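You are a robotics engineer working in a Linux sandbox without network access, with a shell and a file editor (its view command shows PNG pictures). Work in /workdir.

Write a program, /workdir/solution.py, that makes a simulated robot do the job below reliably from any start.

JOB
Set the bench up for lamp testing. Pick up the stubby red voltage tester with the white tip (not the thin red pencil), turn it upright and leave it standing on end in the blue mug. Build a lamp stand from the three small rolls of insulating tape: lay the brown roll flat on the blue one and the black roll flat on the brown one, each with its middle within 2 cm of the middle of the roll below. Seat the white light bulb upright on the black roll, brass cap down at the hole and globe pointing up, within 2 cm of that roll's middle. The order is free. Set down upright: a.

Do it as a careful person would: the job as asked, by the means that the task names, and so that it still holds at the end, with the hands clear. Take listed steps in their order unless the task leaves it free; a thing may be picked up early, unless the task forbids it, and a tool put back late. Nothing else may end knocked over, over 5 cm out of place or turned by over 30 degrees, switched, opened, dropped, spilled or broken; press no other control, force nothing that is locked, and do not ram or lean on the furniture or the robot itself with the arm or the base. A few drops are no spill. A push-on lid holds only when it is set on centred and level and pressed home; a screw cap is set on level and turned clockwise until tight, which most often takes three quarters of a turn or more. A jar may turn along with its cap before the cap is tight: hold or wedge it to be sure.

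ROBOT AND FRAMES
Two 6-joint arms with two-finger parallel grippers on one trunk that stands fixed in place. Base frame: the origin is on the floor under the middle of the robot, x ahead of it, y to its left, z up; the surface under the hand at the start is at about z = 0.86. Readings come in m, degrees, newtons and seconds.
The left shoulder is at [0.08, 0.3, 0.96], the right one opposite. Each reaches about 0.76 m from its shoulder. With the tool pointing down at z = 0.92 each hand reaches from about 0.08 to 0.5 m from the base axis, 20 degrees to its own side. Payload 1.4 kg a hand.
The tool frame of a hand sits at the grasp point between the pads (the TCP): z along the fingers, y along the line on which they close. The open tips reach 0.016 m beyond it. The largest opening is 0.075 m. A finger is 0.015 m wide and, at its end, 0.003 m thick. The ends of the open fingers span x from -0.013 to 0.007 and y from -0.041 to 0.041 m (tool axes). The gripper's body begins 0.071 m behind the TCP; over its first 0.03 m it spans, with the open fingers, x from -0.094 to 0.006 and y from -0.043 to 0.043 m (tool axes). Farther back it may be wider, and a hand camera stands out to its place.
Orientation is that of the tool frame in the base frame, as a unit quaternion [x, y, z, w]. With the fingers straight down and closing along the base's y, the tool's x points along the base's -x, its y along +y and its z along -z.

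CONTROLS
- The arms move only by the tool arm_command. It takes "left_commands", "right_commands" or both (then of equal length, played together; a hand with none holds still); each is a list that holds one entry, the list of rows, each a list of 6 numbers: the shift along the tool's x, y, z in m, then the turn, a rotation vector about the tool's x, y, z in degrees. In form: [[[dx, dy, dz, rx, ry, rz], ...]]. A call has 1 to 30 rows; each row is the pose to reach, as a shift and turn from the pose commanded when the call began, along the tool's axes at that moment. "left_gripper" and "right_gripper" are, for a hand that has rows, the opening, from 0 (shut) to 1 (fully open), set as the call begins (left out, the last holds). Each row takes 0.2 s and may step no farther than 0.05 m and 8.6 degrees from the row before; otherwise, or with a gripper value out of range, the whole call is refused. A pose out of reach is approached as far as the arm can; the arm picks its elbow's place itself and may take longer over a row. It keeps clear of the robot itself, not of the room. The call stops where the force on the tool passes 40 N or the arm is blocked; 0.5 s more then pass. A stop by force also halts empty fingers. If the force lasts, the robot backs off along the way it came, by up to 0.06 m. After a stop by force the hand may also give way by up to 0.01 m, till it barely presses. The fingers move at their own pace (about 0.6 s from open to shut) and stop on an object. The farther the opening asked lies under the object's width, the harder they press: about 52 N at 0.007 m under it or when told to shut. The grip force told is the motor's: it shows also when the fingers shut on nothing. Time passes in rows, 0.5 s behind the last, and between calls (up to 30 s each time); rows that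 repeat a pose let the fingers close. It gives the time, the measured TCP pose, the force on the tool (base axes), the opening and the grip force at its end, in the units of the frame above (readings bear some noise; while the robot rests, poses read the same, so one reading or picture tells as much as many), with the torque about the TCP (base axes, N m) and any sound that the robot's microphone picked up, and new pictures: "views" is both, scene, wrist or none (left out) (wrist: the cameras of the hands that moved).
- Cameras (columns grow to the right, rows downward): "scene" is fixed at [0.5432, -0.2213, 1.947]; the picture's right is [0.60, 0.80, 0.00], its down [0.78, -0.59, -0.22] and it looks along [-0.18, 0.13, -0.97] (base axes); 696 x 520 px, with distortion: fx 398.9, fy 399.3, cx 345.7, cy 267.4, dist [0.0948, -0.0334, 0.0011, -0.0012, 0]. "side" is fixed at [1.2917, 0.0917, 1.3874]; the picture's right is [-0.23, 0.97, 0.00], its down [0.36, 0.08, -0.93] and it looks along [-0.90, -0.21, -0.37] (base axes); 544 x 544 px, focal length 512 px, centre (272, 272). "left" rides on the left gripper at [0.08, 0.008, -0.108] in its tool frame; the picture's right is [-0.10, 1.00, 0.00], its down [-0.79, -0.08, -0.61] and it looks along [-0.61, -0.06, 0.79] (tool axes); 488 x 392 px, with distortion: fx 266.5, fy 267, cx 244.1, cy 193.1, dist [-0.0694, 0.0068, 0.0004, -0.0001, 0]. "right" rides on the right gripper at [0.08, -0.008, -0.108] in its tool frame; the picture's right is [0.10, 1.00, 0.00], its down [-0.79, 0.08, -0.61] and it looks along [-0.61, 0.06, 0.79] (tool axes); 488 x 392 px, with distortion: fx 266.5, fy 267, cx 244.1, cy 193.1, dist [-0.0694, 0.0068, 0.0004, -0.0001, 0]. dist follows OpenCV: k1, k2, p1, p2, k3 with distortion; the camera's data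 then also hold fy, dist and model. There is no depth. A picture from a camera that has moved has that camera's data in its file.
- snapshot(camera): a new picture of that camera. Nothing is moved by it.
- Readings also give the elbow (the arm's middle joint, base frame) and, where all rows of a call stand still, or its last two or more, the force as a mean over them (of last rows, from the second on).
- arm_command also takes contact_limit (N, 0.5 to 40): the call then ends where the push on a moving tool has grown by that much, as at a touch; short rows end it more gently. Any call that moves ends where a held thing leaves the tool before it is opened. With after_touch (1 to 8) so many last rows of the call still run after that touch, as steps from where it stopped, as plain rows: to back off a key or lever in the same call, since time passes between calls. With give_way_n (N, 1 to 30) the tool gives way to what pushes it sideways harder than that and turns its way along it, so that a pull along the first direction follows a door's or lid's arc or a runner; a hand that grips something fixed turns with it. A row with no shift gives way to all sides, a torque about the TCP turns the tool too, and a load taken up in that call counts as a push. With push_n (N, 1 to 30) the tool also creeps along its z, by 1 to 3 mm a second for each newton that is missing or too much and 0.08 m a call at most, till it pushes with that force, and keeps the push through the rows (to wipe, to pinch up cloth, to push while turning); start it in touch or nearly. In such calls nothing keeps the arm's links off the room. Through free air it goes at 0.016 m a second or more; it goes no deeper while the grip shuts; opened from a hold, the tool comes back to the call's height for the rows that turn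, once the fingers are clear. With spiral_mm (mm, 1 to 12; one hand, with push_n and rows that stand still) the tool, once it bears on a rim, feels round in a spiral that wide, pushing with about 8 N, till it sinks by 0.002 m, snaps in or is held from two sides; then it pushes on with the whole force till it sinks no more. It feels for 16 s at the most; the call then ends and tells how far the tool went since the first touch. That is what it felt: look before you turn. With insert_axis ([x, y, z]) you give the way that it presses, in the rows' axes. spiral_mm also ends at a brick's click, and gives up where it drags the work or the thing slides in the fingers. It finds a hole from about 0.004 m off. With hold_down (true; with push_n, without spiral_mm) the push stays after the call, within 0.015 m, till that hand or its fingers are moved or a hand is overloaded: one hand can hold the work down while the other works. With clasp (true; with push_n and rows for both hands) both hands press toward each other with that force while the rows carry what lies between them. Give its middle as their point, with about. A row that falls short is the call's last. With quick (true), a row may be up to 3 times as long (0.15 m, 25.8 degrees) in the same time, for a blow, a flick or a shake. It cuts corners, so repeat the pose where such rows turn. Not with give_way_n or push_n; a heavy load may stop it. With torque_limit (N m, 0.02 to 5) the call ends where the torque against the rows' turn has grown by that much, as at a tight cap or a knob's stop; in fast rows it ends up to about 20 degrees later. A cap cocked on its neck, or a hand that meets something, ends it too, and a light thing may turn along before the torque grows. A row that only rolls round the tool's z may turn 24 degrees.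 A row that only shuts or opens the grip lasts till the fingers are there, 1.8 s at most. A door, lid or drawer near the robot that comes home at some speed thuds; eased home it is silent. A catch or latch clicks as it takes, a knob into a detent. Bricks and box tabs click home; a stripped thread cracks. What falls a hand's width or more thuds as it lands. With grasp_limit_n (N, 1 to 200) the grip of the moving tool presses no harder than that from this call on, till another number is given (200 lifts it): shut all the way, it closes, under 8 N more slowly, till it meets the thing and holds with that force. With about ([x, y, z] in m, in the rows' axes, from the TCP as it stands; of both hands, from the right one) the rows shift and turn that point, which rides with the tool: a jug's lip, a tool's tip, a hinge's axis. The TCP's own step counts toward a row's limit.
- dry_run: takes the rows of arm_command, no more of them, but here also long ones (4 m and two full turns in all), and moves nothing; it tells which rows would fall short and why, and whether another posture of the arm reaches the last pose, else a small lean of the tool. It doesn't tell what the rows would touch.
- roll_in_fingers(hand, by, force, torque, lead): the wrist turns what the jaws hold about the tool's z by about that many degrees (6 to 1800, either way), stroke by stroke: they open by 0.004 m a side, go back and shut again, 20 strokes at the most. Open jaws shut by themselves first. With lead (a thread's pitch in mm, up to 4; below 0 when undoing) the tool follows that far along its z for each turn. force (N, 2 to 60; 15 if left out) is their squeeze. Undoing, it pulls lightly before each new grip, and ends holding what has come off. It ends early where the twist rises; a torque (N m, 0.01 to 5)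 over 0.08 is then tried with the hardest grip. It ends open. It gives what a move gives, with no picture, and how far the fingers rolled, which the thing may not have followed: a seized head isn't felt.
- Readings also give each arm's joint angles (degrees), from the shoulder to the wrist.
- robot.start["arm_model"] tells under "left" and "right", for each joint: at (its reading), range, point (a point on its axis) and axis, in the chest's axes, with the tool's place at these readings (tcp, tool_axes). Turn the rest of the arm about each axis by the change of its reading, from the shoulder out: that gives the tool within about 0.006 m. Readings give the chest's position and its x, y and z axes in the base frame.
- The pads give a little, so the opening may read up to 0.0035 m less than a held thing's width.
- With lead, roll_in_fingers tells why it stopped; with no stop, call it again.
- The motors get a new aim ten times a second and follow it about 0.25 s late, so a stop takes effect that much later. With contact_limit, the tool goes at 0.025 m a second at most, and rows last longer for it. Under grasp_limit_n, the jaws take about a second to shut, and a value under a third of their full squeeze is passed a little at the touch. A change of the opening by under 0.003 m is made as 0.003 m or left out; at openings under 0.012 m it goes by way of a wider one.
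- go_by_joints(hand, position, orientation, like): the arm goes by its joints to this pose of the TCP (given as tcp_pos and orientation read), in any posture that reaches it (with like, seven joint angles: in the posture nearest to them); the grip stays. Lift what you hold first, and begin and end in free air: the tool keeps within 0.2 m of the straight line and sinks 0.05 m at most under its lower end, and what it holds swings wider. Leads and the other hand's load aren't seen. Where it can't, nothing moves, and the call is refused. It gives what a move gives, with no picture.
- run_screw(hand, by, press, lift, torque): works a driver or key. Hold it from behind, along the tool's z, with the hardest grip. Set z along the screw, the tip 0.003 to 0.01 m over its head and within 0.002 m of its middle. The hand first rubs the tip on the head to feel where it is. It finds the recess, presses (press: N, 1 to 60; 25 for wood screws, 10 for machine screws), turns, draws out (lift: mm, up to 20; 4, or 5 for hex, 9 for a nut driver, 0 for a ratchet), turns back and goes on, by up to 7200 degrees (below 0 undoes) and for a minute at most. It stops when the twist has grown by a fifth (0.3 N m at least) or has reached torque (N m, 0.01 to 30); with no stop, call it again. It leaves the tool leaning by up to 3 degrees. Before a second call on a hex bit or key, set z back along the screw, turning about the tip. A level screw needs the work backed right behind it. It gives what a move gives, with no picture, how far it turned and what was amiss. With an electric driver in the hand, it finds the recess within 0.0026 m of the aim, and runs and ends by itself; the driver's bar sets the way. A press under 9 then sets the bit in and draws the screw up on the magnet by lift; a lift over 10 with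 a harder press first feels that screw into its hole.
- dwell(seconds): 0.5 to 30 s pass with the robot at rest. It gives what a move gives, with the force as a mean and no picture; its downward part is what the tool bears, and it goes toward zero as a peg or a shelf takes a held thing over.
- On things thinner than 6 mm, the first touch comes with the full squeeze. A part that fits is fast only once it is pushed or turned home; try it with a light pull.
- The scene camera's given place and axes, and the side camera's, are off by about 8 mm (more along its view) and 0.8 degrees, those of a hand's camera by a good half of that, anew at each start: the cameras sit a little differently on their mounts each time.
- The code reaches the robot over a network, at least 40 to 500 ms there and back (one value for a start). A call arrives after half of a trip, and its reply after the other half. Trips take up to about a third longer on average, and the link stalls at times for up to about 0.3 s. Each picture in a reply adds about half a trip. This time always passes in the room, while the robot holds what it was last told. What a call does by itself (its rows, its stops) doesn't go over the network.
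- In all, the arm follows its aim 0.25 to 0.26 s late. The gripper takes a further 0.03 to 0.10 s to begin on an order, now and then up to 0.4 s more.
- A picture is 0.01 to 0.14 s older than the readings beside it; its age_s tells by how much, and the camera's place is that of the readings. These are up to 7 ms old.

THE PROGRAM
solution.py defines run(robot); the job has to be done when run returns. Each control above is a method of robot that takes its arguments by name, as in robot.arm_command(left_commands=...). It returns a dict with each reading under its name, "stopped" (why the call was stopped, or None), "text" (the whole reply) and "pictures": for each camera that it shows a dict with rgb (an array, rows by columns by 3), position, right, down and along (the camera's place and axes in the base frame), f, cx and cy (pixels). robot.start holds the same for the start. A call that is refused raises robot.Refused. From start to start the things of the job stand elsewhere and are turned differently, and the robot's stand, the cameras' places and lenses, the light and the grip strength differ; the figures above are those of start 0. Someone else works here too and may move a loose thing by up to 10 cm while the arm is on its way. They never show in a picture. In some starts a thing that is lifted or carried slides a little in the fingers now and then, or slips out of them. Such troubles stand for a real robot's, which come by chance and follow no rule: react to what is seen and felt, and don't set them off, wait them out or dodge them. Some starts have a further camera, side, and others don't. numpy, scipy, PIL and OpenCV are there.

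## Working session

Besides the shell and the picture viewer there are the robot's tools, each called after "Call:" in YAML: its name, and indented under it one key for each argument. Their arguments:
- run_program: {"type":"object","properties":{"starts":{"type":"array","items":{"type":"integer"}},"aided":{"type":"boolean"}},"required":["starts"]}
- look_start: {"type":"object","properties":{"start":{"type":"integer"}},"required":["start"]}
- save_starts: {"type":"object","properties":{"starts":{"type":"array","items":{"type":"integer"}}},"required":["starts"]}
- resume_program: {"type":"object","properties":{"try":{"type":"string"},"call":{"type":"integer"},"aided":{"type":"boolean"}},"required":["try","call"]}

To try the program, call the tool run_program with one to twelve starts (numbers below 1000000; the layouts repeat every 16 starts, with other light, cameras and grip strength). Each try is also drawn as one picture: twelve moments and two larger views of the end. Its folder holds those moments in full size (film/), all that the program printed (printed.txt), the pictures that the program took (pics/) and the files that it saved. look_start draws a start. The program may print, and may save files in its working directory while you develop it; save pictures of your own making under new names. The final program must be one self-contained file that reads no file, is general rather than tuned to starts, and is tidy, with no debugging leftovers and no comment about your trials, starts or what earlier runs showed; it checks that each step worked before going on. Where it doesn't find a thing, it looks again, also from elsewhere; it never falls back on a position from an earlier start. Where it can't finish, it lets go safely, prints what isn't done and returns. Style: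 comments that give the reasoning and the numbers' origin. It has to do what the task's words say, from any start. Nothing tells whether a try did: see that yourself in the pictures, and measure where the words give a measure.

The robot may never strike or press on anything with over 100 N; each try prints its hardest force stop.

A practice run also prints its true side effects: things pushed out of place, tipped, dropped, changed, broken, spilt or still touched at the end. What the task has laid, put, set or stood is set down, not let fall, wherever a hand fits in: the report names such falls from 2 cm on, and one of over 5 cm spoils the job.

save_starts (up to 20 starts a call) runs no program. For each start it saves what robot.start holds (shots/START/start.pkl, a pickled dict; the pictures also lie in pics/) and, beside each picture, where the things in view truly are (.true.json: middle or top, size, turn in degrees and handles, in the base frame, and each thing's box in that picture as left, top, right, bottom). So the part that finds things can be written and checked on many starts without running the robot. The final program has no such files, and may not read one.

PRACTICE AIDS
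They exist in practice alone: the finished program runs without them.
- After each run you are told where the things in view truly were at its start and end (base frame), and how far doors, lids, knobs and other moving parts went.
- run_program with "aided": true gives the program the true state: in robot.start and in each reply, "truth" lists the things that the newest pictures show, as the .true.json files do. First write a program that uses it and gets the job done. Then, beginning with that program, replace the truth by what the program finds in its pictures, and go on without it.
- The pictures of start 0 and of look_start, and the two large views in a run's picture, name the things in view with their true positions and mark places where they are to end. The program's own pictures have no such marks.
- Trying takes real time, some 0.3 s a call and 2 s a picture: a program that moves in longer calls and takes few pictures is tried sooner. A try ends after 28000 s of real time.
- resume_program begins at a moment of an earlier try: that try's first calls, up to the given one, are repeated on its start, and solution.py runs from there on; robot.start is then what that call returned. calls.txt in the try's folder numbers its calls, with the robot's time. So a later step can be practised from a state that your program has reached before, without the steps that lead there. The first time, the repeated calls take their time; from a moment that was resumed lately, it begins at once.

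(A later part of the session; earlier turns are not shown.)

```bash
cd /workdir; ls; ls dev runs; wc -l dev/p*.py; cat dev/build.sh; cat dev/p1_geom.py
```

```text
dev
pics
runs
shots
solution.py
start0
v
dev:
build.sh
cal_dims.py
cal_tester.py
cal_tips.py
cal_tips2.py
collect.py
debug.py
ed.py
fits.pkl
kin.py
lib.py
mont.py
multi.sh
p1_geom.py
p2_see.py
p3_hand.py
p4_bench.py
p5_plan.py
p6_job.py
probe1.py
probe2.py
probe3.py
probe4.py
show2.py
show_collect.py
t_bench.py
t_col.py
t_fall.py
t_fit.py
t_hand.py
t_joint.py
t_joint2.py
t_mount.py
t_mug.py
t_mug2.py
t_mug3.py
t_mug4.py
t_mug5.py
t_mug6.py
t_plan.py
t_reach.py
t_scene.py
t_tip.py
t_wrist.py
truecams.pkl
z.py
z2.py

runs:
002_start0
003_start0
003_start12
003_start13
003_start14
003_start2
003_start3
003_start7
003_start9
004_start4
005_start25
005_start4
006_start14
006_start2
006_start3
006_start9
007_start3
007_start9
008_start11
008_start14
008_start2
008_start4
011_start11
011_start14
011_start15
011_start3
011_start6
011_start9
012_start16
012_start17
012_start18
012_start21
012_start23
012_start24
012_start26
012_start28
012_start29
012_start31
013_start0
014_start17
014_start18
014_start26
014_start29
014_start59
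014_start63
014_start66
014_start82
  156 dev/p1_geom.py
  421 dev/p2_see.py
  188 dev/p3_hand.py
  295 dev/p4_bench.py
  282 dev/p5_plan.py
  339 dev/p6_job.py
   41 dev/probe1.py
   28 dev/probe2.py
   18 dev/probe3.py
   28 dev/probe4.py
 1796 total
cd /workdir/dev
if [ "$1" = final ]; then cat p[0-9]_*.py > ../solution.py; else cat p[0-9]_*.py debug.py > ../solution.py; fi
python -c "import ast;ast.parse(open('../solution.py').read())" && wc -l ../solution.py
import contextlib
import itertools
import math
from dataclasses import dataclass

import cv2
import numpy as np
from scipy.spatial.distance import cdist
from scipy.spatial.transform import Rotation

# ----------------------------------------------------------------------------- geometry

UP = np.array([0.0, 0.0, 1.0])
TABLE = 0.86                       # height of the bench top, from the job's description
POINT_DOWN = np.diag([-1.0, 1.0, -1.0])


def unit(v):
    return v / np.linalg.norm(v, axis=-1, keepdims=True)


def turn(vector):
    """Rotation matrix of a rotation vector in radians."""
    return cv2.Rodrigues(np.asarray(vector, float))[0]


def turn_vector(matrix):
    return Rotation.from_matrix(matrix).as_rotvec()


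def about(axis, degrees):
    """Rotation about the x, y or z axis (0, 1, 2)."""
    return turn(np.eye(3)[axis] * math.radians(degrees))


def swing_onto(a, b):
    """The smallest rotation that takes unit vector a to unit vector b."""
    axis = np.cross(a, b)
    sine = np.linalg.norm(axis)
    return turn(axis / sine * math.atan2(sine, a @ b)) if sine > 1e-9 else np.eye(3)


def heading(v):
    return math.degrees(math.atan2(v[1], v[0]))


def level(degrees):
    """Horizontal unit vector with the given heading."""
    return np.array([math.cos(math.radians(degrees)), math.sin(math.radians(degrees)), 0.0])


def angle_between(a, b):
    return math.degrees(math.acos(np.clip(a @ b, -1.0, 1.0)))


def apart(a, b):
    """Horizontal distance."""
    return math.hypot(a[0] - b[0], a[1] - b[1])


class Pose:
    """A place p and the axes R (columns) of a frame."""

    def __init__(self, p, R=np.eye(3)):
        self.p, self.R = np.array(p, float), np.array(R, float)

    def __matmul__(self, other):
        return Pose(self.p + self.R @ other.p, self.R @ other.R)

    def inverse(self):
        return Pose(-self.R.T @ self.p, self.R.T)

    def apply(self, points):
        return np.asarray(points) @ self.R.T + self.p

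    def shifted(self, shift):
        return Pose(self.p + shift, self.R)


def tool_axes(head, tilt, swing=0.0, roll=0.0):
    """Fingers leaning `tilt` degrees from straight down toward `head`, then swung to the
    left of that and rolled about themselves: the order of the arm's own wrist joints."""
    return about(2, head) @ about(1, -tilt) @ about(0, swing) @ POINT_DOWN @ about(2, roll)


def wrist_angles(R, head):
    """Tilt, swing and roll that give the axes R in tool_axes(head, ...)."""
    R = about(2, -head) @ R
    x, z = R[:, 0], R[:, 2]
    tilt = math.atan2(z[0], -z[2])
    x0 = np.array([-math.cos(tilt), 0.0, -math.sin(tilt)])
    roll = math.atan2(x @ np.cross(z, x0), x @ x0)
    return np.degrees([tilt, math.asin(np.clip(z[1], -1.0, 1.0)), roll])


class Arm:
    """Closed-form kinematics. The lengths are those between the axes in start["arm_model"]."""

    UPPER, FORE, FORE_KINK = 0.264, 0.2522, 13.76
    SHOULDER_OUT, WRIST_DROP, WRIST_TO_TCP = 0.02, 0.074, np.array([0.044, 0.0, 0.1663])
    LOW, HIGH = np.array([[-145, -88, 2, -88, -88, -118], [145, 118, 175, 88, 88, 118]])      # the joints' ranges

    def __init__(self, start, name):
        chest, model = np.array(start["chest position"]), start["arm_model"][name]
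        self.foot = chest + [*model["point"][0][:2], 0.0]      # on the first axis, at shoulder height

    def head_to(self, point):
        return heading(point - self.foot)

    def joints(self, pose):
        """The six joint angles for a pose: heading, shoulder, elbow, and the wrist's pitch, swing
        and roll. Also how many metres the arm is short of full stretch; the angles always keep
        5 mm of that, since a straight elbow cannot be steered."""
        centre = pose.p - pose.R @ self.WRIST_TO_TCP
        head = self.head_to(centre)
        tilt, swing, roll = wrist_angles(pose.R, head)
        out = apart(centre, self.foot) - self.SHOULDER_OUT - self.WRIST_DROP * math.sin(math.radians(tilt))
        rise = centre[2] - self.foot[2] + self.WRIST_DROP * math.cos(math.radians(tilt))
        a, b, span = self.UPPER, self.FORE, math.hypot(out, rise)
        bend = math.acos(max(-1.0, (min(span, a + b - 0.005) ** 2 - a * a - b * b) / (2 * a * b)))
        shoulder = math.degrees(math.atan2(out, rise) - math.atan2(b * math.sin(bend), a + b * math.cos(bend)))
        elbow = math.degrees(bend) + self.FORE_KINK
        return np.array([head, shoulder, elbow, 180.0 - tilt - shoulder - elbow, swing, roll]), a + b - span

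    def links(self, q):
        """The elbow's place, the wrist's place and the tool's pose at these joint angles."""
        def link(length, from_up):
            return length * (math.sin(math.radians(from_up)) * level(q[0]) + math.cos(math.radians(from_up)) * UP)

        elbow = self.foot + link(self.SHOULDER_OUT, 90) + link(self.UPPER, q[1])
        wrist = elbow + link(self.FORE, q[1] + q[2] - self.FORE_KINK)
        R = tool_axes(q[0], 180.0 - q[1:4].sum(), q[4], q[5])
        return elbow, wrist, Pose(wrist + link(self.WRIST_DROP, q[1:4].sum()) + R @ self.WRIST_TO_TCP, R)

    def slack(self, pose):
        """The room in degrees to the nearest joint limit, negative out of reach. Two millimetres
        short of full stretch count as one degree."""
        q, spare = self.joints(pose)
        return min(500 * spare, (q - self.LOW).min(), (self.HIGH - q).min())

    def polar(self, pose):
        head = self.head_to(pose.p)
        return np.array([head, apart(pose.p, self.foot), pose.p[2], *wrist_angles(pose.R, head)])

    def from_polar(self, c):
        return Pose([*(self.foot + c[1] * level(c[0]))[:2], c[2]], tool_axes(c[0], *c[3:]))

    def between(self, a, b, step=0.025, step_degrees=6.0):
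        """Poses from a (left out) to b. Blending in polar coordinates round the arm's first
        axis keeps the way within reach, and never rolls the wrist through its stop."""
        ca, cb = self.polar(a), self.polar(b)
        d = cb - ca
        length = math.hypot(math.radians(d[0]) * max(ca[1], cb[1]), d[1], d[2])
        angle = abs(d[0]) + np.linalg.norm(d[3:])
        n = max(1, math.ceil(max(length / step, angle / step_degrees)))
        return [self.from_polar(ca + d * i / n) for i in range(1, n + 1)]
```

```bash
cd /workdir; cat dev/p2_see.py
```

```text
# ----------------------------------------------------------------------------- the things

def drum(*rings):
    """Corners of a convex body of revolution about z, from its (radius, height) rings."""
    a = np.linspace(0, 2 * np.pi, 36, endpoint=False)
    return np.vstack([np.c_[r * np.cos(a), r * np.sin(a), np.full(a.size, z)] for r, z in rings])


def beam(rounding, *cuts):
    """Corners of a convex body along z with rounded edges, from its (half x, half y, z) cuts."""
    ball = unit(np.array([v for v in itertools.product((-1, 0, 1), repeat=3) if any(v)], float))
    inner = np.array([[sx * (x - rounding), sy * (y - rounding), z + end * rounding]
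                      for (x, y, z), end in zip(cuts, (1, -1)) for sx in (-1, 1) for sy in (-1, 1)])
    return (inner[:, None] + rounding * ball).reshape(-1, 3)


def ring(radius, height, size, count=12):
    """Balls (x, y, z, radius) round the z axis."""
    return np.c_[drum((radius, height))[::36 // count], np.full(count, size)]


def along_axis(*heights):
    return np.array([[0.0, 0.0, z] for z in heights])


def on_top(radius, height, colour):
    """Marks on a circle that faces up."""
    return drum((radius, height))[::3], UP, colour


def on_wall(radius, height, colour):
    """Marks on a circle that faces outward."""
    return drum((radius, height))[::2], drum((1.0, 0.0))[::2], colour


@dataclass
class Shape:
    """A kind of thing. Its frame has z along its axis and the origin in its foot."""
    colour: str
    height: float
    parts: list                 # convex bodies that make up its outline, with their colours
    marks: list = ()            # points inside the outline, the way they face (None: any) and their colour
    details: list = ()          # small bodies on it, with their colours
    core: np.ndarray = None     # a thin bright circle on it
    balls: np.ndarray = None    # rows of (x, y, z, radius) that fill it, for keeping clear of it
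    lying: tuple = None         # on its side: height of the origin, degrees that its axis rises
    tilt_error: float = 1.5     # degrees to which a hand's camera tells how it leans

    def corners(self):
        return np.vstack([corners for corners, _ in self.parts])


# Sizes in metres, measured by fitting these same shapes to pictures of the things.
ROLL_R, ROLL_H = 0.0336, 0.019
MUG_R, MUG_H, MUG_FLOOR = 0.040, 0.095, 0.008
BULB_R, BULB_H, BULB_WAIST = 0.0292, 0.093, 0.067
TESTER_L, TESTER_BODY, TESTER_W, TESTER_H = 0.149, 0.119, 0.024, 0.020
SWITCH = beam(0.001, (0.0012, 0.0123, 0.031), (0.0012, 0.0123, 0.046)) @ about(2, 7) + [0.0155, 0.0, 0.0]
TESTER_BULK = np.array([0.003, 0.0, 0.025])       # between the middles of its butt and of its switch
HANDLE = np.array([[0.040 + 0.031 * math.cos(a), 0.0, 0.054 + 0.029 * math.sin(a)]
                   for a in np.radians(np.arange(-60, 61, 30))])      # along the mug's x


def roll_shape(colour):
    return Shape(colour, ROLL_H, [(drum((ROLL_R, 0.0005), (ROLL_R, ROLL_H - 0.0005)), colour)],
                 marks=[on_top(0.026, ROLL_H, colour), on_top(0.008, ROLL_H, "hole"), on_wall(ROLL_R, ROLL_H / 2, colour)],
                 core=drum((0.0189, ROLL_H)), balls=ring(0.0245, ROLL_H / 2, ROLL_H / 2), tilt_error=0.5)


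SHAPES = {
    "blue roll": roll_shape("blue"),
    "brown roll": roll_shape("brown"),
    "black roll": roll_shape("black"),
    "mug": Shape(
        "glazed", MUG_H, [(drum((0.0376, 0.0027), (MUG_R, MUG_H)), "glazed")],
        marks=[on_top(0.018, MUG_H, "mouth"), on_wall(0.039, 0.06, "blue")],
        details=[(drum((0.0395, MUG_H + 0.001)), "mouth")],
        balls=np.vstack([ring(0.026, 0.02, 0.016, 9), ring(0.026, 0.055, 0.016, 9), ring(0.033, 0.087, 0.008, 18),
                         np.c_[HANDLE, np.full(len(HANDLE), 0.01)]])),
    "bulb": Shape(
        "white", BULB_H,
        [(drum((0.0215, 0.0), (0.0132, 0.016)), "brass"), (drum((0.0139, 0.016), (0.0168, 0.0257)), "white"),
         (drum((0.0168, 0.0257), (0.0273, 0.051), (BULB_R, BULB_WAIST), (0.0203, 0.0855), (0.0, BULB_H)), "white")],
        marks=[(drum((0.012, 0.05), (0.012, 0.065))[::6], None, "white")],
        balls=np.vstack([[0, 0, 0.064, BULB_R], [0, 0, 0.035, 0.02], ring(0.013, 0.008, 0.008, 6)]),
        lying=(0.0214, 6.6)),
    "tester": Shape(
        "red", TESTER_L,
        [(beam(0.006, (TESTER_H / 2, TESTER_W / 2, 0.0), (TESTER_H / 2, TESTER_W / 2, TESTER_BODY)), "red"),
         (beam(0.0, (0.0065, 0.0079, TESTER_BODY), (0.0009, 0.0017, TESTER_L)), "tip"),
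         (np.vstack([SWITCH, SWITCH - [0.004, 0.0, 0.0]]), "switch")],
        marks=[(along_axis(0.008, 0.06, 0.068, 0.076, 0.112) + [0.008, 0.0, 0.0], None, "red"),
               (along_axis(0.135, 0.141), None, "tip"),
               (along_axis(0.036, 0.0385, 0.041) + [0.0167, 0.0, 0.0], np.array([1.0, 0.0, 0.0]), "switch"),
               (along_axis(-0.012, -0.02) + [0.01, 0.0, 0.0], np.array([0.6, 0.0, 0.8]), "not red")],
        details=[(drum((0.0029, 0.0104)) @ about(1, -90) + [0.0, 0.0, 0.0863], "black"),
                 (drum((0.0050, 0.0104)) @ about(1, -90) + [0.0, 0.0, 0.1033], "black"), (SWITCH, "black")],
        balls=np.c_[along_axis(*np.linspace(0.011, 0.137, 9)), np.full(9, 0.011)],
        lying=(TESTER_H / 2, 0.0)),
}


def standing(x, y, z=TABLE):
    return Pose([x, y, z])


def lying(shape, x, y, head, spin=0):
    """A thing on its side with its middle over (x, y), its axis toward `head`, and its x upward
    or turned from there by `spin`."""
    height, rise = shape.lying
    R = about(2, head + 180) @ about(1, rise - 90)
    foot = np.array([x, y, 0.0]) - R[:, 2] * shape.height / 2
    return Pose([foot[0], foot[1], TABLE + height], R @ about(2, spin))


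def middle(shape, pose):
    return pose.apply([0.0, 0.0, shape.height / 2])


def finger_parts(width):
    """The two fingers in the tool frame, each as a tip and a root, as the hand's camera shows
    them: wedges with a flat pad side that widen toward the gripper's body."""
    joint = [[-0.0265, 0, -0.01], [0.005, 0, -0.01], [0.005, 0.0072, -0.01]]
    tip = [[0.0045, 0, 0.016], [-0.0065, 0, 0.016], [-0.009, 0, 0.014], [0.0045, 0.0022, 0.016]] + joint
    root = [[-0.066, 0, -0.066], [0.006, 0, -0.066], [0.006, 0.031, -0.066]] + joint
    return [(np.array(part) + [0, width / 2, 0]) * [1, side, 1] for part in (tip, root) for side in (-1, 1)]


GRIPPER_BODY = np.array([[x, y, z] for x in (-0.094, 0.008) for y in (-0.07, 0.07) for z in (-0.1, -0.062)])


# ----------------------------------------------------------------------------- pictures

def ramp(x, zero, one):
    return np.clip((x - zero) / (one - zero), 0.0, 1.0)


def sample(image, uv):
    """Bilinear samples at pixel positions uv (rows, columns, 2)."""
    return cv2.remap(image, uv.astype(np.float32), None, cv2.INTER_LINEAR, borderMode=cv2.BORDER_REPLICATE)


class Picture:
    """One camera picture, with the camera's pose and maps of how well each pixel fits a colour."""

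    def __init__(self, data, pose=None, wood=None, shade=0.0):
        self.data = data
        self.pose = pose or Pose(data["position"], np.array([data["right"], data["down"], data["along"]]).T)
        self.f = np.array([data["f"], data.get("fy", data["f"])])
        self.centre = np.array([data["cx"], data["cy"]])
        self.dist = np.array(data.get("dist", np.zeros(5)), float)
        self.rgb = cv2.GaussianBlur(np.asarray(data["rgb"], np.float32), (0, 0), 0.6)
        self.clear = np.zeros(self.rgb.shape[:2], np.float32)     # 0 where something blocks the view
        self.clear[1:-1, 1:-1] = 1
        self.wood, self.shade = self.bench_colour(wood), shade
        self.colours = self.colour_maps()

    def project(self, points):
        c = (np.asarray(points) - self.pose.p) @ self.pose.R
        x, y = (c[..., i] / np.maximum(c[..., 2], 0.01) for i in (0, 1))
        k1, k2, p1, p2, k3 = self.dist
        r2 = np.minimum(x * x + y * y, 1.8)       # the polynomial holds only inside the picture
        radial = 1 + r2 * (k1 + r2 * (k2 + r2 * k3))
        return self.centre + self.f * np.stack([x * radial + 2 * p1 * x * y + p2 * (r2 + 2 * x * x),
                                                y * radial + p1 * (r2 + 2 * y * y) + 2 * p2 * x * y], -1)

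    def depth(self, point):
        return (point - self.pose.p) @ self.pose.R[:, 2]

    def pixels_per_metre(self, point):
        return self.f[0] / max(self.depth(point), 0.03)

    def pixels(self, uv):
        """Index of the nearest pixels. What lies outside falls on the border, which is never clear."""
        height, width = self.clear.shape
        return (np.clip(np.rint(uv[..., 1]), 0, height - 1).astype(int),
                np.clip(np.rint(uv[..., 0]), 0, width - 1).astype(int))

    def block(self, corners):
        """Marks what a convex body covers."""
        corners = corners[self.depth(corners) > 0]
        if len(corners):
            hull = cv2.convexHull(np.rint(np.clip(self.project(corners), -2000, 2000)).astype(np.int32))
            cv2.fillConvexPoly(self.clear, hull, 0.0)
            cv2.polylines(self.clear, [hull], True, 0.0, 5)

    def bench_colour(self, fallback):
        """The bench's wood is the reference that takes out each camera's brightness and cast."""
        x, y = np.meshgrid(np.arange(0.46, 0.8, 0.005), np.arange(-0.5, 0.5, 0.005))
        points = np.c_[x.ravel(), y.ravel(), np.full(x.size, TABLE)]
        at = self.pixels(self.project(points[self.depth(points) > 0.05]))
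        rgb = self.rgb[at][self.clear[at] > 0]
        r, g, b = rgb.T + 1
        rgb = rgb[(r > 0.95 * g) & (r < 1.5 * g) & (b < 0.85 * g) & (b > 0.45 * g) & (g > 70) & (r < 245)]
        if len(rgb) > 200:
            return np.median(rgb, axis=0)
        return fallback if fallback is not None else np.array([180.0, 152.0, 105.0])

    def colour_maps(self):
        """Log ratios against the wood, which shading leaves alone. `warm` is about 0.18 on the
        brown roll and 0.65 on the tester; `cool` is 0.35 on anything grey, 1.2 on the blue things
        and -0.75 on brass; `light` is about -0.75 on the brown roll and -1.05 on the black one."""
        r, g, b = np.moveaxis(np.log((self.rgb + 0.04 * self.wood) / (1.04 * self.wood)), -1, 0)
        warm, cool, light = r - g, b - r, (r + g + b) / 3
        blue, red = ramp(cool, 0.6, 0.85), ramp(warm, 0.3, 0.45)
        glazed, tinged = ramp(cool, 0.1, 0.24), ramp(warm, 0.04, 0.11)
        wood = (1 - glazed) * ramp(warm, 0.2, 0.1) * ramp(light, -0.85, -0.55)
        maps = {"blue": blue, "red": red, "glazed": glazed, "wood": wood, "mouth": (1 - blue) * (1 - wood),
                "white": glazed * (1 - blue) * ramp(light, -0.3, -0.05),
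                "tip": glazed * (1 - blue) * ramp(light + self.shade, -0.3, -0.05),
                "switch": (1 - red) * ramp(light, -0.2, -0.45), "not red": 1 - red,
                "brown": tinged * (1 - red) * ramp(light, -0.2, -0.45),
                "black": (1 - tinged) * (1 - blue) * ramp(light, -0.5, -0.8),
                "brass": ramp(b - g, -0.15, -0.4), "hole": ramp(light, -0.4, -0.7) * ramp(cool, 0.2, 0.05),
                "finger": ramp(light, -0.2, -0.55)}
        return {name: m.astype(np.float32) for name, m in maps.items()}


def outline(picture, parts, pose, spacing):
    """Points on the outline of a union of convex parts: per part, its colour, their places
    in space, their pixels and their outward normals in the picture."""
    hulls = []
    for corners, _ in parts:
        points = pose.apply(corners)
        uv = picture.project(points)
        order = cv2.convexHull(uv.astype(np.float32), returnPoints=False).ravel()
        side = np.roll(uv[order], -1, 0) - uv[order]
        length = np.linalg.norm(side, axis=1) + 1e-9
        hulls.append((points[order], uv[order], np.c_[side[:, 1], -side[:, 0]] / length[:, None], length))
    found = []
    for i, (corners, _, normals, length) in enumerate(hulls):
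        ends = np.cumsum(length)
        count = int(np.clip(ends[-1] / spacing, 10, 150))
        at = (np.arange(count) + 0.5) * ends[-1] / count
        k = np.searchsorted(ends, at)
        share = (1 - (ends[k] - at) / length[k])[:, None]
        points = corners[k] * (1 - share) + corners[(k + 1) % len(corners)] * share
        uv, keep = picture.project(points), np.ones(count, bool)
        for j, (_, other_uv, other_normals, _) in enumerate(hulls):
            if j != i:
                beyond = ((uv + normals[k])[:, None] - other_uv) * other_normals
                keep &= beyond.sum(-1).max(1) > 0
        if keep.any():
            found.append((parts[i][1], points[keep], uv[keep], normals[k][keep]))
    return found


def loop_normals(uv):
    """Outward normals of a closed loop of pixels."""
    tangent = np.roll(uv, -1, 0) - np.roll(uv, 1, 0)
    normals = unit(np.c_[tangent[:, 1], -tangent[:, 0]] + 1e-9)
    return normals * np.sign(((uv - uv.mean(0)) * normals).sum())


def is_glancing(picture, shape, pose):
    """Seen from under 13 degrees, a roll's glossy top mirrors the room and shows no colour."""
    return shape.core is not None and abs(unit(pose.inverse().apply(picture.pose.p) - ROLL_H * UP)[2]) < 0.22


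def colour_outline(picture, shape, pose, spacing):
    """Where a thing's colours end: at its outline, or at the foot and sides of a glancing roll."""
    if not is_glancing(picture, shape, pose):
        return outline(picture, shape.parts, pose, spacing)
    eye = pose.inverse().apply(picture.pose.p)
    half = math.degrees(math.acos(ROLL_R / max(math.hypot(*eye[:2]), 0.04)))
    arc = np.array([ROLL_R * level(heading(eye) + a) for a in np.linspace(-half, half, 20)])
    side = along_axis(*np.linspace(0.0005, ROLL_H - 0.0005, 8))
    points = pose.apply(np.vstack([arc[0] + side[:0:-1], arc + side[0], arc[-1] + side[1:]]))
    uv = picture.project(points)
    return [(shape.colour, points[1:-1], uv[1:-1], loop_normals(uv)[1:-1])]


def match(picture, shape, pose, in_view, shifts=np.zeros((1, 2))):
    """How well the shape, moved by each pixel shift, fits the picture: 1 is perfect. Its colours
    have to be just inside the outline and on the marks, and not just outside, where wood is best.
    It scores less if under the share `in_view` of its outline can be seen."""
    scale = picture.pixels_per_metre(middle(shape, pose))
    gap, blue, wood = max(1.5, 0.0035 * scale), picture.colours["blue"], picture.colours["wood"]
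    total, seen_total, count = 0.0, 0.0, 1e-6
    for colour, _, uv, normals in colour_outline(picture, shape, pose, 0.005 * scale):
        inner, outer = (picture.pixels((uv + side * gap * normals)[None] + shifts[:, None]) for side in (-1, 1))
        own, seen = picture.colours[colour], picture.clear[inner] * picture.clear[outer]
        ends = np.maximum(1 - own[outer], blue[inner] - blue[outer])      # the mug's blue against a white wall
        edge = own[inner] * (0.6 * ends + 0.4 * wood[outer])
        total, seen_total, count = total + (seen * edge).sum(1), seen_total + seen.sum(1), count + len(uv)
    score = total / (0.85 * seen_total + 0.15 * count) * ramp(seen_total / count, in_view / 3, in_view)
    eye = pose.inverse().apply(picture.pose.p)
    for points, normals, colour in shape.marks:
        if normals is not None:
            points = points[(unit(eye - points) * normals).sum(1) > 0.45]     # not at a glancing angle
        if len(points):
            at = picture.pixels(picture.project(pose.apply(points))[None] + shifts[:, None])
            seen = picture.clear[at]
            share = ((seen * picture.colours[colour][at]).sum(1) + 0.3) / (seen.sum(1) + 0.4)
            score = score * (0.3 + 0.7 * share)
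    return score


def peak(profiles, weights):
    """Sub-sample place and height of the best weighted local maximum in each row."""
    left, mid, right = profiles[:, :-2], profiles[:, 1:-1], profiles[:, 2:]
    value = mid * weights[:, 1:-1] * (mid >= left) * (mid >= right)
    k = value.argmax(1)
    a, b, c = (m[np.arange(len(k)), k] for m in (left, mid, right))
    return k + 1 + np.clip(0.5 * (a - c) / np.minimum(a - 2 * b + c, -1e-6), -0.5, 0.5), value.max(1)


def find_edges(picture, shape, pose, reach):
    """Searches `reach` pixels across the outline and the core's circle for the true edges.
    Returns the model's points, normals, the edges' pixels and a weight for each."""
    steps = np.arange(-reach - 2.0, reach + 2.1, 0.5)
    near = np.exp(-0.5 * (steps / (reach + 0.5)) ** 2)
    rows = []
    lines = colour_outline(picture, shape, pose, 2.5) + outline(picture, shape.details, pose, 2.5)
    if shape.core is not None and not is_glancing(picture, shape, pose):
        points = pose.apply(shape.core)
        lines.append((None, points, picture.project(points), loop_normals(picture.project(points))))
    for colour, points, uv, normals in lines:
        across = uv[:, None] + steps[None, :, None] * normals[:, None]
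        rgb = 0.7 * (sample(picture.rgb, across) / picture.wood) ** 1.5     # nearly linear light: unbiased edges
        if colour is None:
            red = rgb[..., 0]
            strength = red - 0.5 * (np.roll(red, 3, 1) + np.roll(red, -3, 1))
            likely = ramp(red - np.maximum(np.roll(red, 4, 1), np.roll(red, -4, 1)), -0.02, 0.04)
        else:
            strength = np.linalg.norm(np.roll(rgb, 1, 1) - np.roll(rgb, -1, 1), axis=-1)
            inside = sample(picture.colours[colour], across)
            before, after = np.roll(inside, 4, 1), np.roll(inside, -4, 1)
            likely = before * (1.1 - after)
        likely[:, :4] = likely[:, -4:] = 0
        at, value = peak(strength, likely * near)
        edge = uv + (steps[0] + 0.5 * at)[:, None] * normals
        seen = picture.clear[picture.pixels(edge + 2 * normals)] * picture.clear[picture.pixels(edge - 2 * normals)]
        rows.append((points, normals, edge, seen * ramp(value, 0.01, 0.06)))
    return [np.concatenate(column) for column in zip(*rows)]


def refine(picture, shape, pose, slack):
    """Fits the pose to the picture's edges by robust least squares. `slack` gives how far it
    may stray: metres along the base's x, y, z and degrees about the shape's own x, y, z."""
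    slack = np.r_[slack[:3], np.radians(slack[3:])]
    first, total = pose, np.zeros(6)
    reach = max(2.5, 0.007 * picture.pixels_per_metre(middle(shape, pose)))
    for share in (1.0, 0.7, 0.45, 0.3, 0.2, 0.1):
        width = max(2.0, reach * share)
        points, normals, edges, weight = find_edges(picture, shape, pose, math.ceil(width))
        pivot, uv = middle(shape, pose), picture.project(points)
        slope = np.stack([((picture.project(points + 1e-5 * e) - uv) * normals).sum(1) / 1e-5 for e in np.eye(3)], 1)
        jacobian = np.c_[slope, np.cross(points - pivot, slope) @ first.R]
        miss, step = ((edges - uv) * normals).sum(1), np.zeros(6)
        for cut in (1.5, 0.8, 0.5, 0.4):
            # Neighbouring edge points err alike, so all of them count as about 25 of 0.5 px.
            w = weight * np.clip(1 - ((miss - jacobian @ step) / max(1.2, cut * width)) ** 2, 0, 1) ** 2
            w = w * min(1.0, 25 / max(weight.sum(), 1)) / 0.5 ** 2
            step = np.linalg.solve(jacobian.T @ (w[:, None] * jacobian) + np.diag(slack ** -2.0),
                                   jacobian.T @ (w * miss) - total / slack ** 2)
        total += step
        rotation = turn(first.R @ step[3:])
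        pose = Pose(pivot + step[:3] + rotation @ (pose.p - pivot), rotation @ pose.R)
    return pose


def search(picture, shape, guesses, span, slack, expected=None, in_view=0.3):
    """Slides each guessed pose `span` metres either way across the picture, then fits the most
    promising few. Of fits that score alike it prefers the one nearest to the `expected` pose.
    Returns the best (pose, score), or (None, 0)."""
    def merit(entry):
        pose, score = entry
        if expected is None:
            return score
        away = np.linalg.norm(middle(shape, pose) - middle(shape, expected)) / span
        return score * (1 - 0.2 * min(1.0, away + angle_between(pose.R[:, 2], expected.R[:, 2]) / 15))

    present = cv2.integral(picture.colours[shape.colour] * picture.clear)
    height, width = picture.clear.shape
    grid = np.arange(-span, span + 1e-6, 0.003)
    shifts = np.stack(np.meshgrid(grid, grid), -1).reshape(-1, 2)
    corners, ranked = shape.corners(), []
    for pose in guesses:
        centre = middle(shape, pose)
        if picture.depth(centre) < 0.06:
            continue
        scale, uv = picture.pixels_per_metre(centre), picture.project(pose.apply(corners))
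        (x0, y0), (x1, y1) = np.clip([uv.min(0) - span * scale, uv.max(0) + span * scale], 0, [width, height]).astype(int)
        if present[y1, x1] - present[y0, x1] - present[y1, x0] + present[y0, x0] < (0.015 * scale) ** 2:
            continue
        scores = match(picture, shape, pose, in_view, shifts * scale)
        best = scores.argmax()
        ranked.append((pose.shifted(picture.pose.R[:, :2] @ shifts[best]), scores[best]))
    fits = [refine(picture, shape, pose, slack) for pose, score in sorted(ranked, key=merit)[-3:] if score > 0.15]
    return max(((pose, match(picture, shape, pose, in_view)[0]) for pose in fits), key=merit, default=(None, 0.0))


# ----------------------------------------------------------------------------- the hands' cameras

def nominal_mount(name):
    """The camera in its hand's tool frame, as described; the left is the right's mirror image."""
    side = 1.0 if name == "right" else -1.0
    along = unit(np.array([-0.6088, 0.0594 * side, 0.7911]))
    right = np.array([0.0975 * side, 0.9952, 0.0])
    right = unit(right - along * (right @ along))
    return Pose([0.08, -0.008 * side, -0.108], np.array([right, np.cross(along, right), along]).T)


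def measure_mount(name, pictures, width):
    """The camera sits several millimetres off its described place, more than a roll leaves
    between the open fingers. Its true place follows from where it sees the fingertips.
    The pixelwise maximum of several pictures gives the dark fingers a bright background."""
    mount = nominal_mount(name)
    rgb = np.max([p["rgb"] for p in pictures], axis=0)
    picture = Picture({**pictures[0], "rgb": rgb}, mount)
    picture.wood = np.percentile(rgb[120:200, 140:350].reshape(-1, 3), 60, axis=0)
    picture.colours = picture.colour_maps()
    parts = finger_parts(width)
    tips = Shape("finger", 0.0, [(part, "finger") for part in parts[:2]])
    picture.clear[int(picture.project([-0.02, 0.0, 0.0])[1]):] = 0
    guesses = [Pose(d * mount.R[:, 2]) for d in np.arange(-0.02, 0.021, 0.005)]
    pose, score = search(picture, tips, guesses, 0.015, [0.02, 0.02, 0.02, 0.01, 0.01, 0.3])
    return (pose.inverse() @ mount, score) if pose else (mount, 0.0)
```

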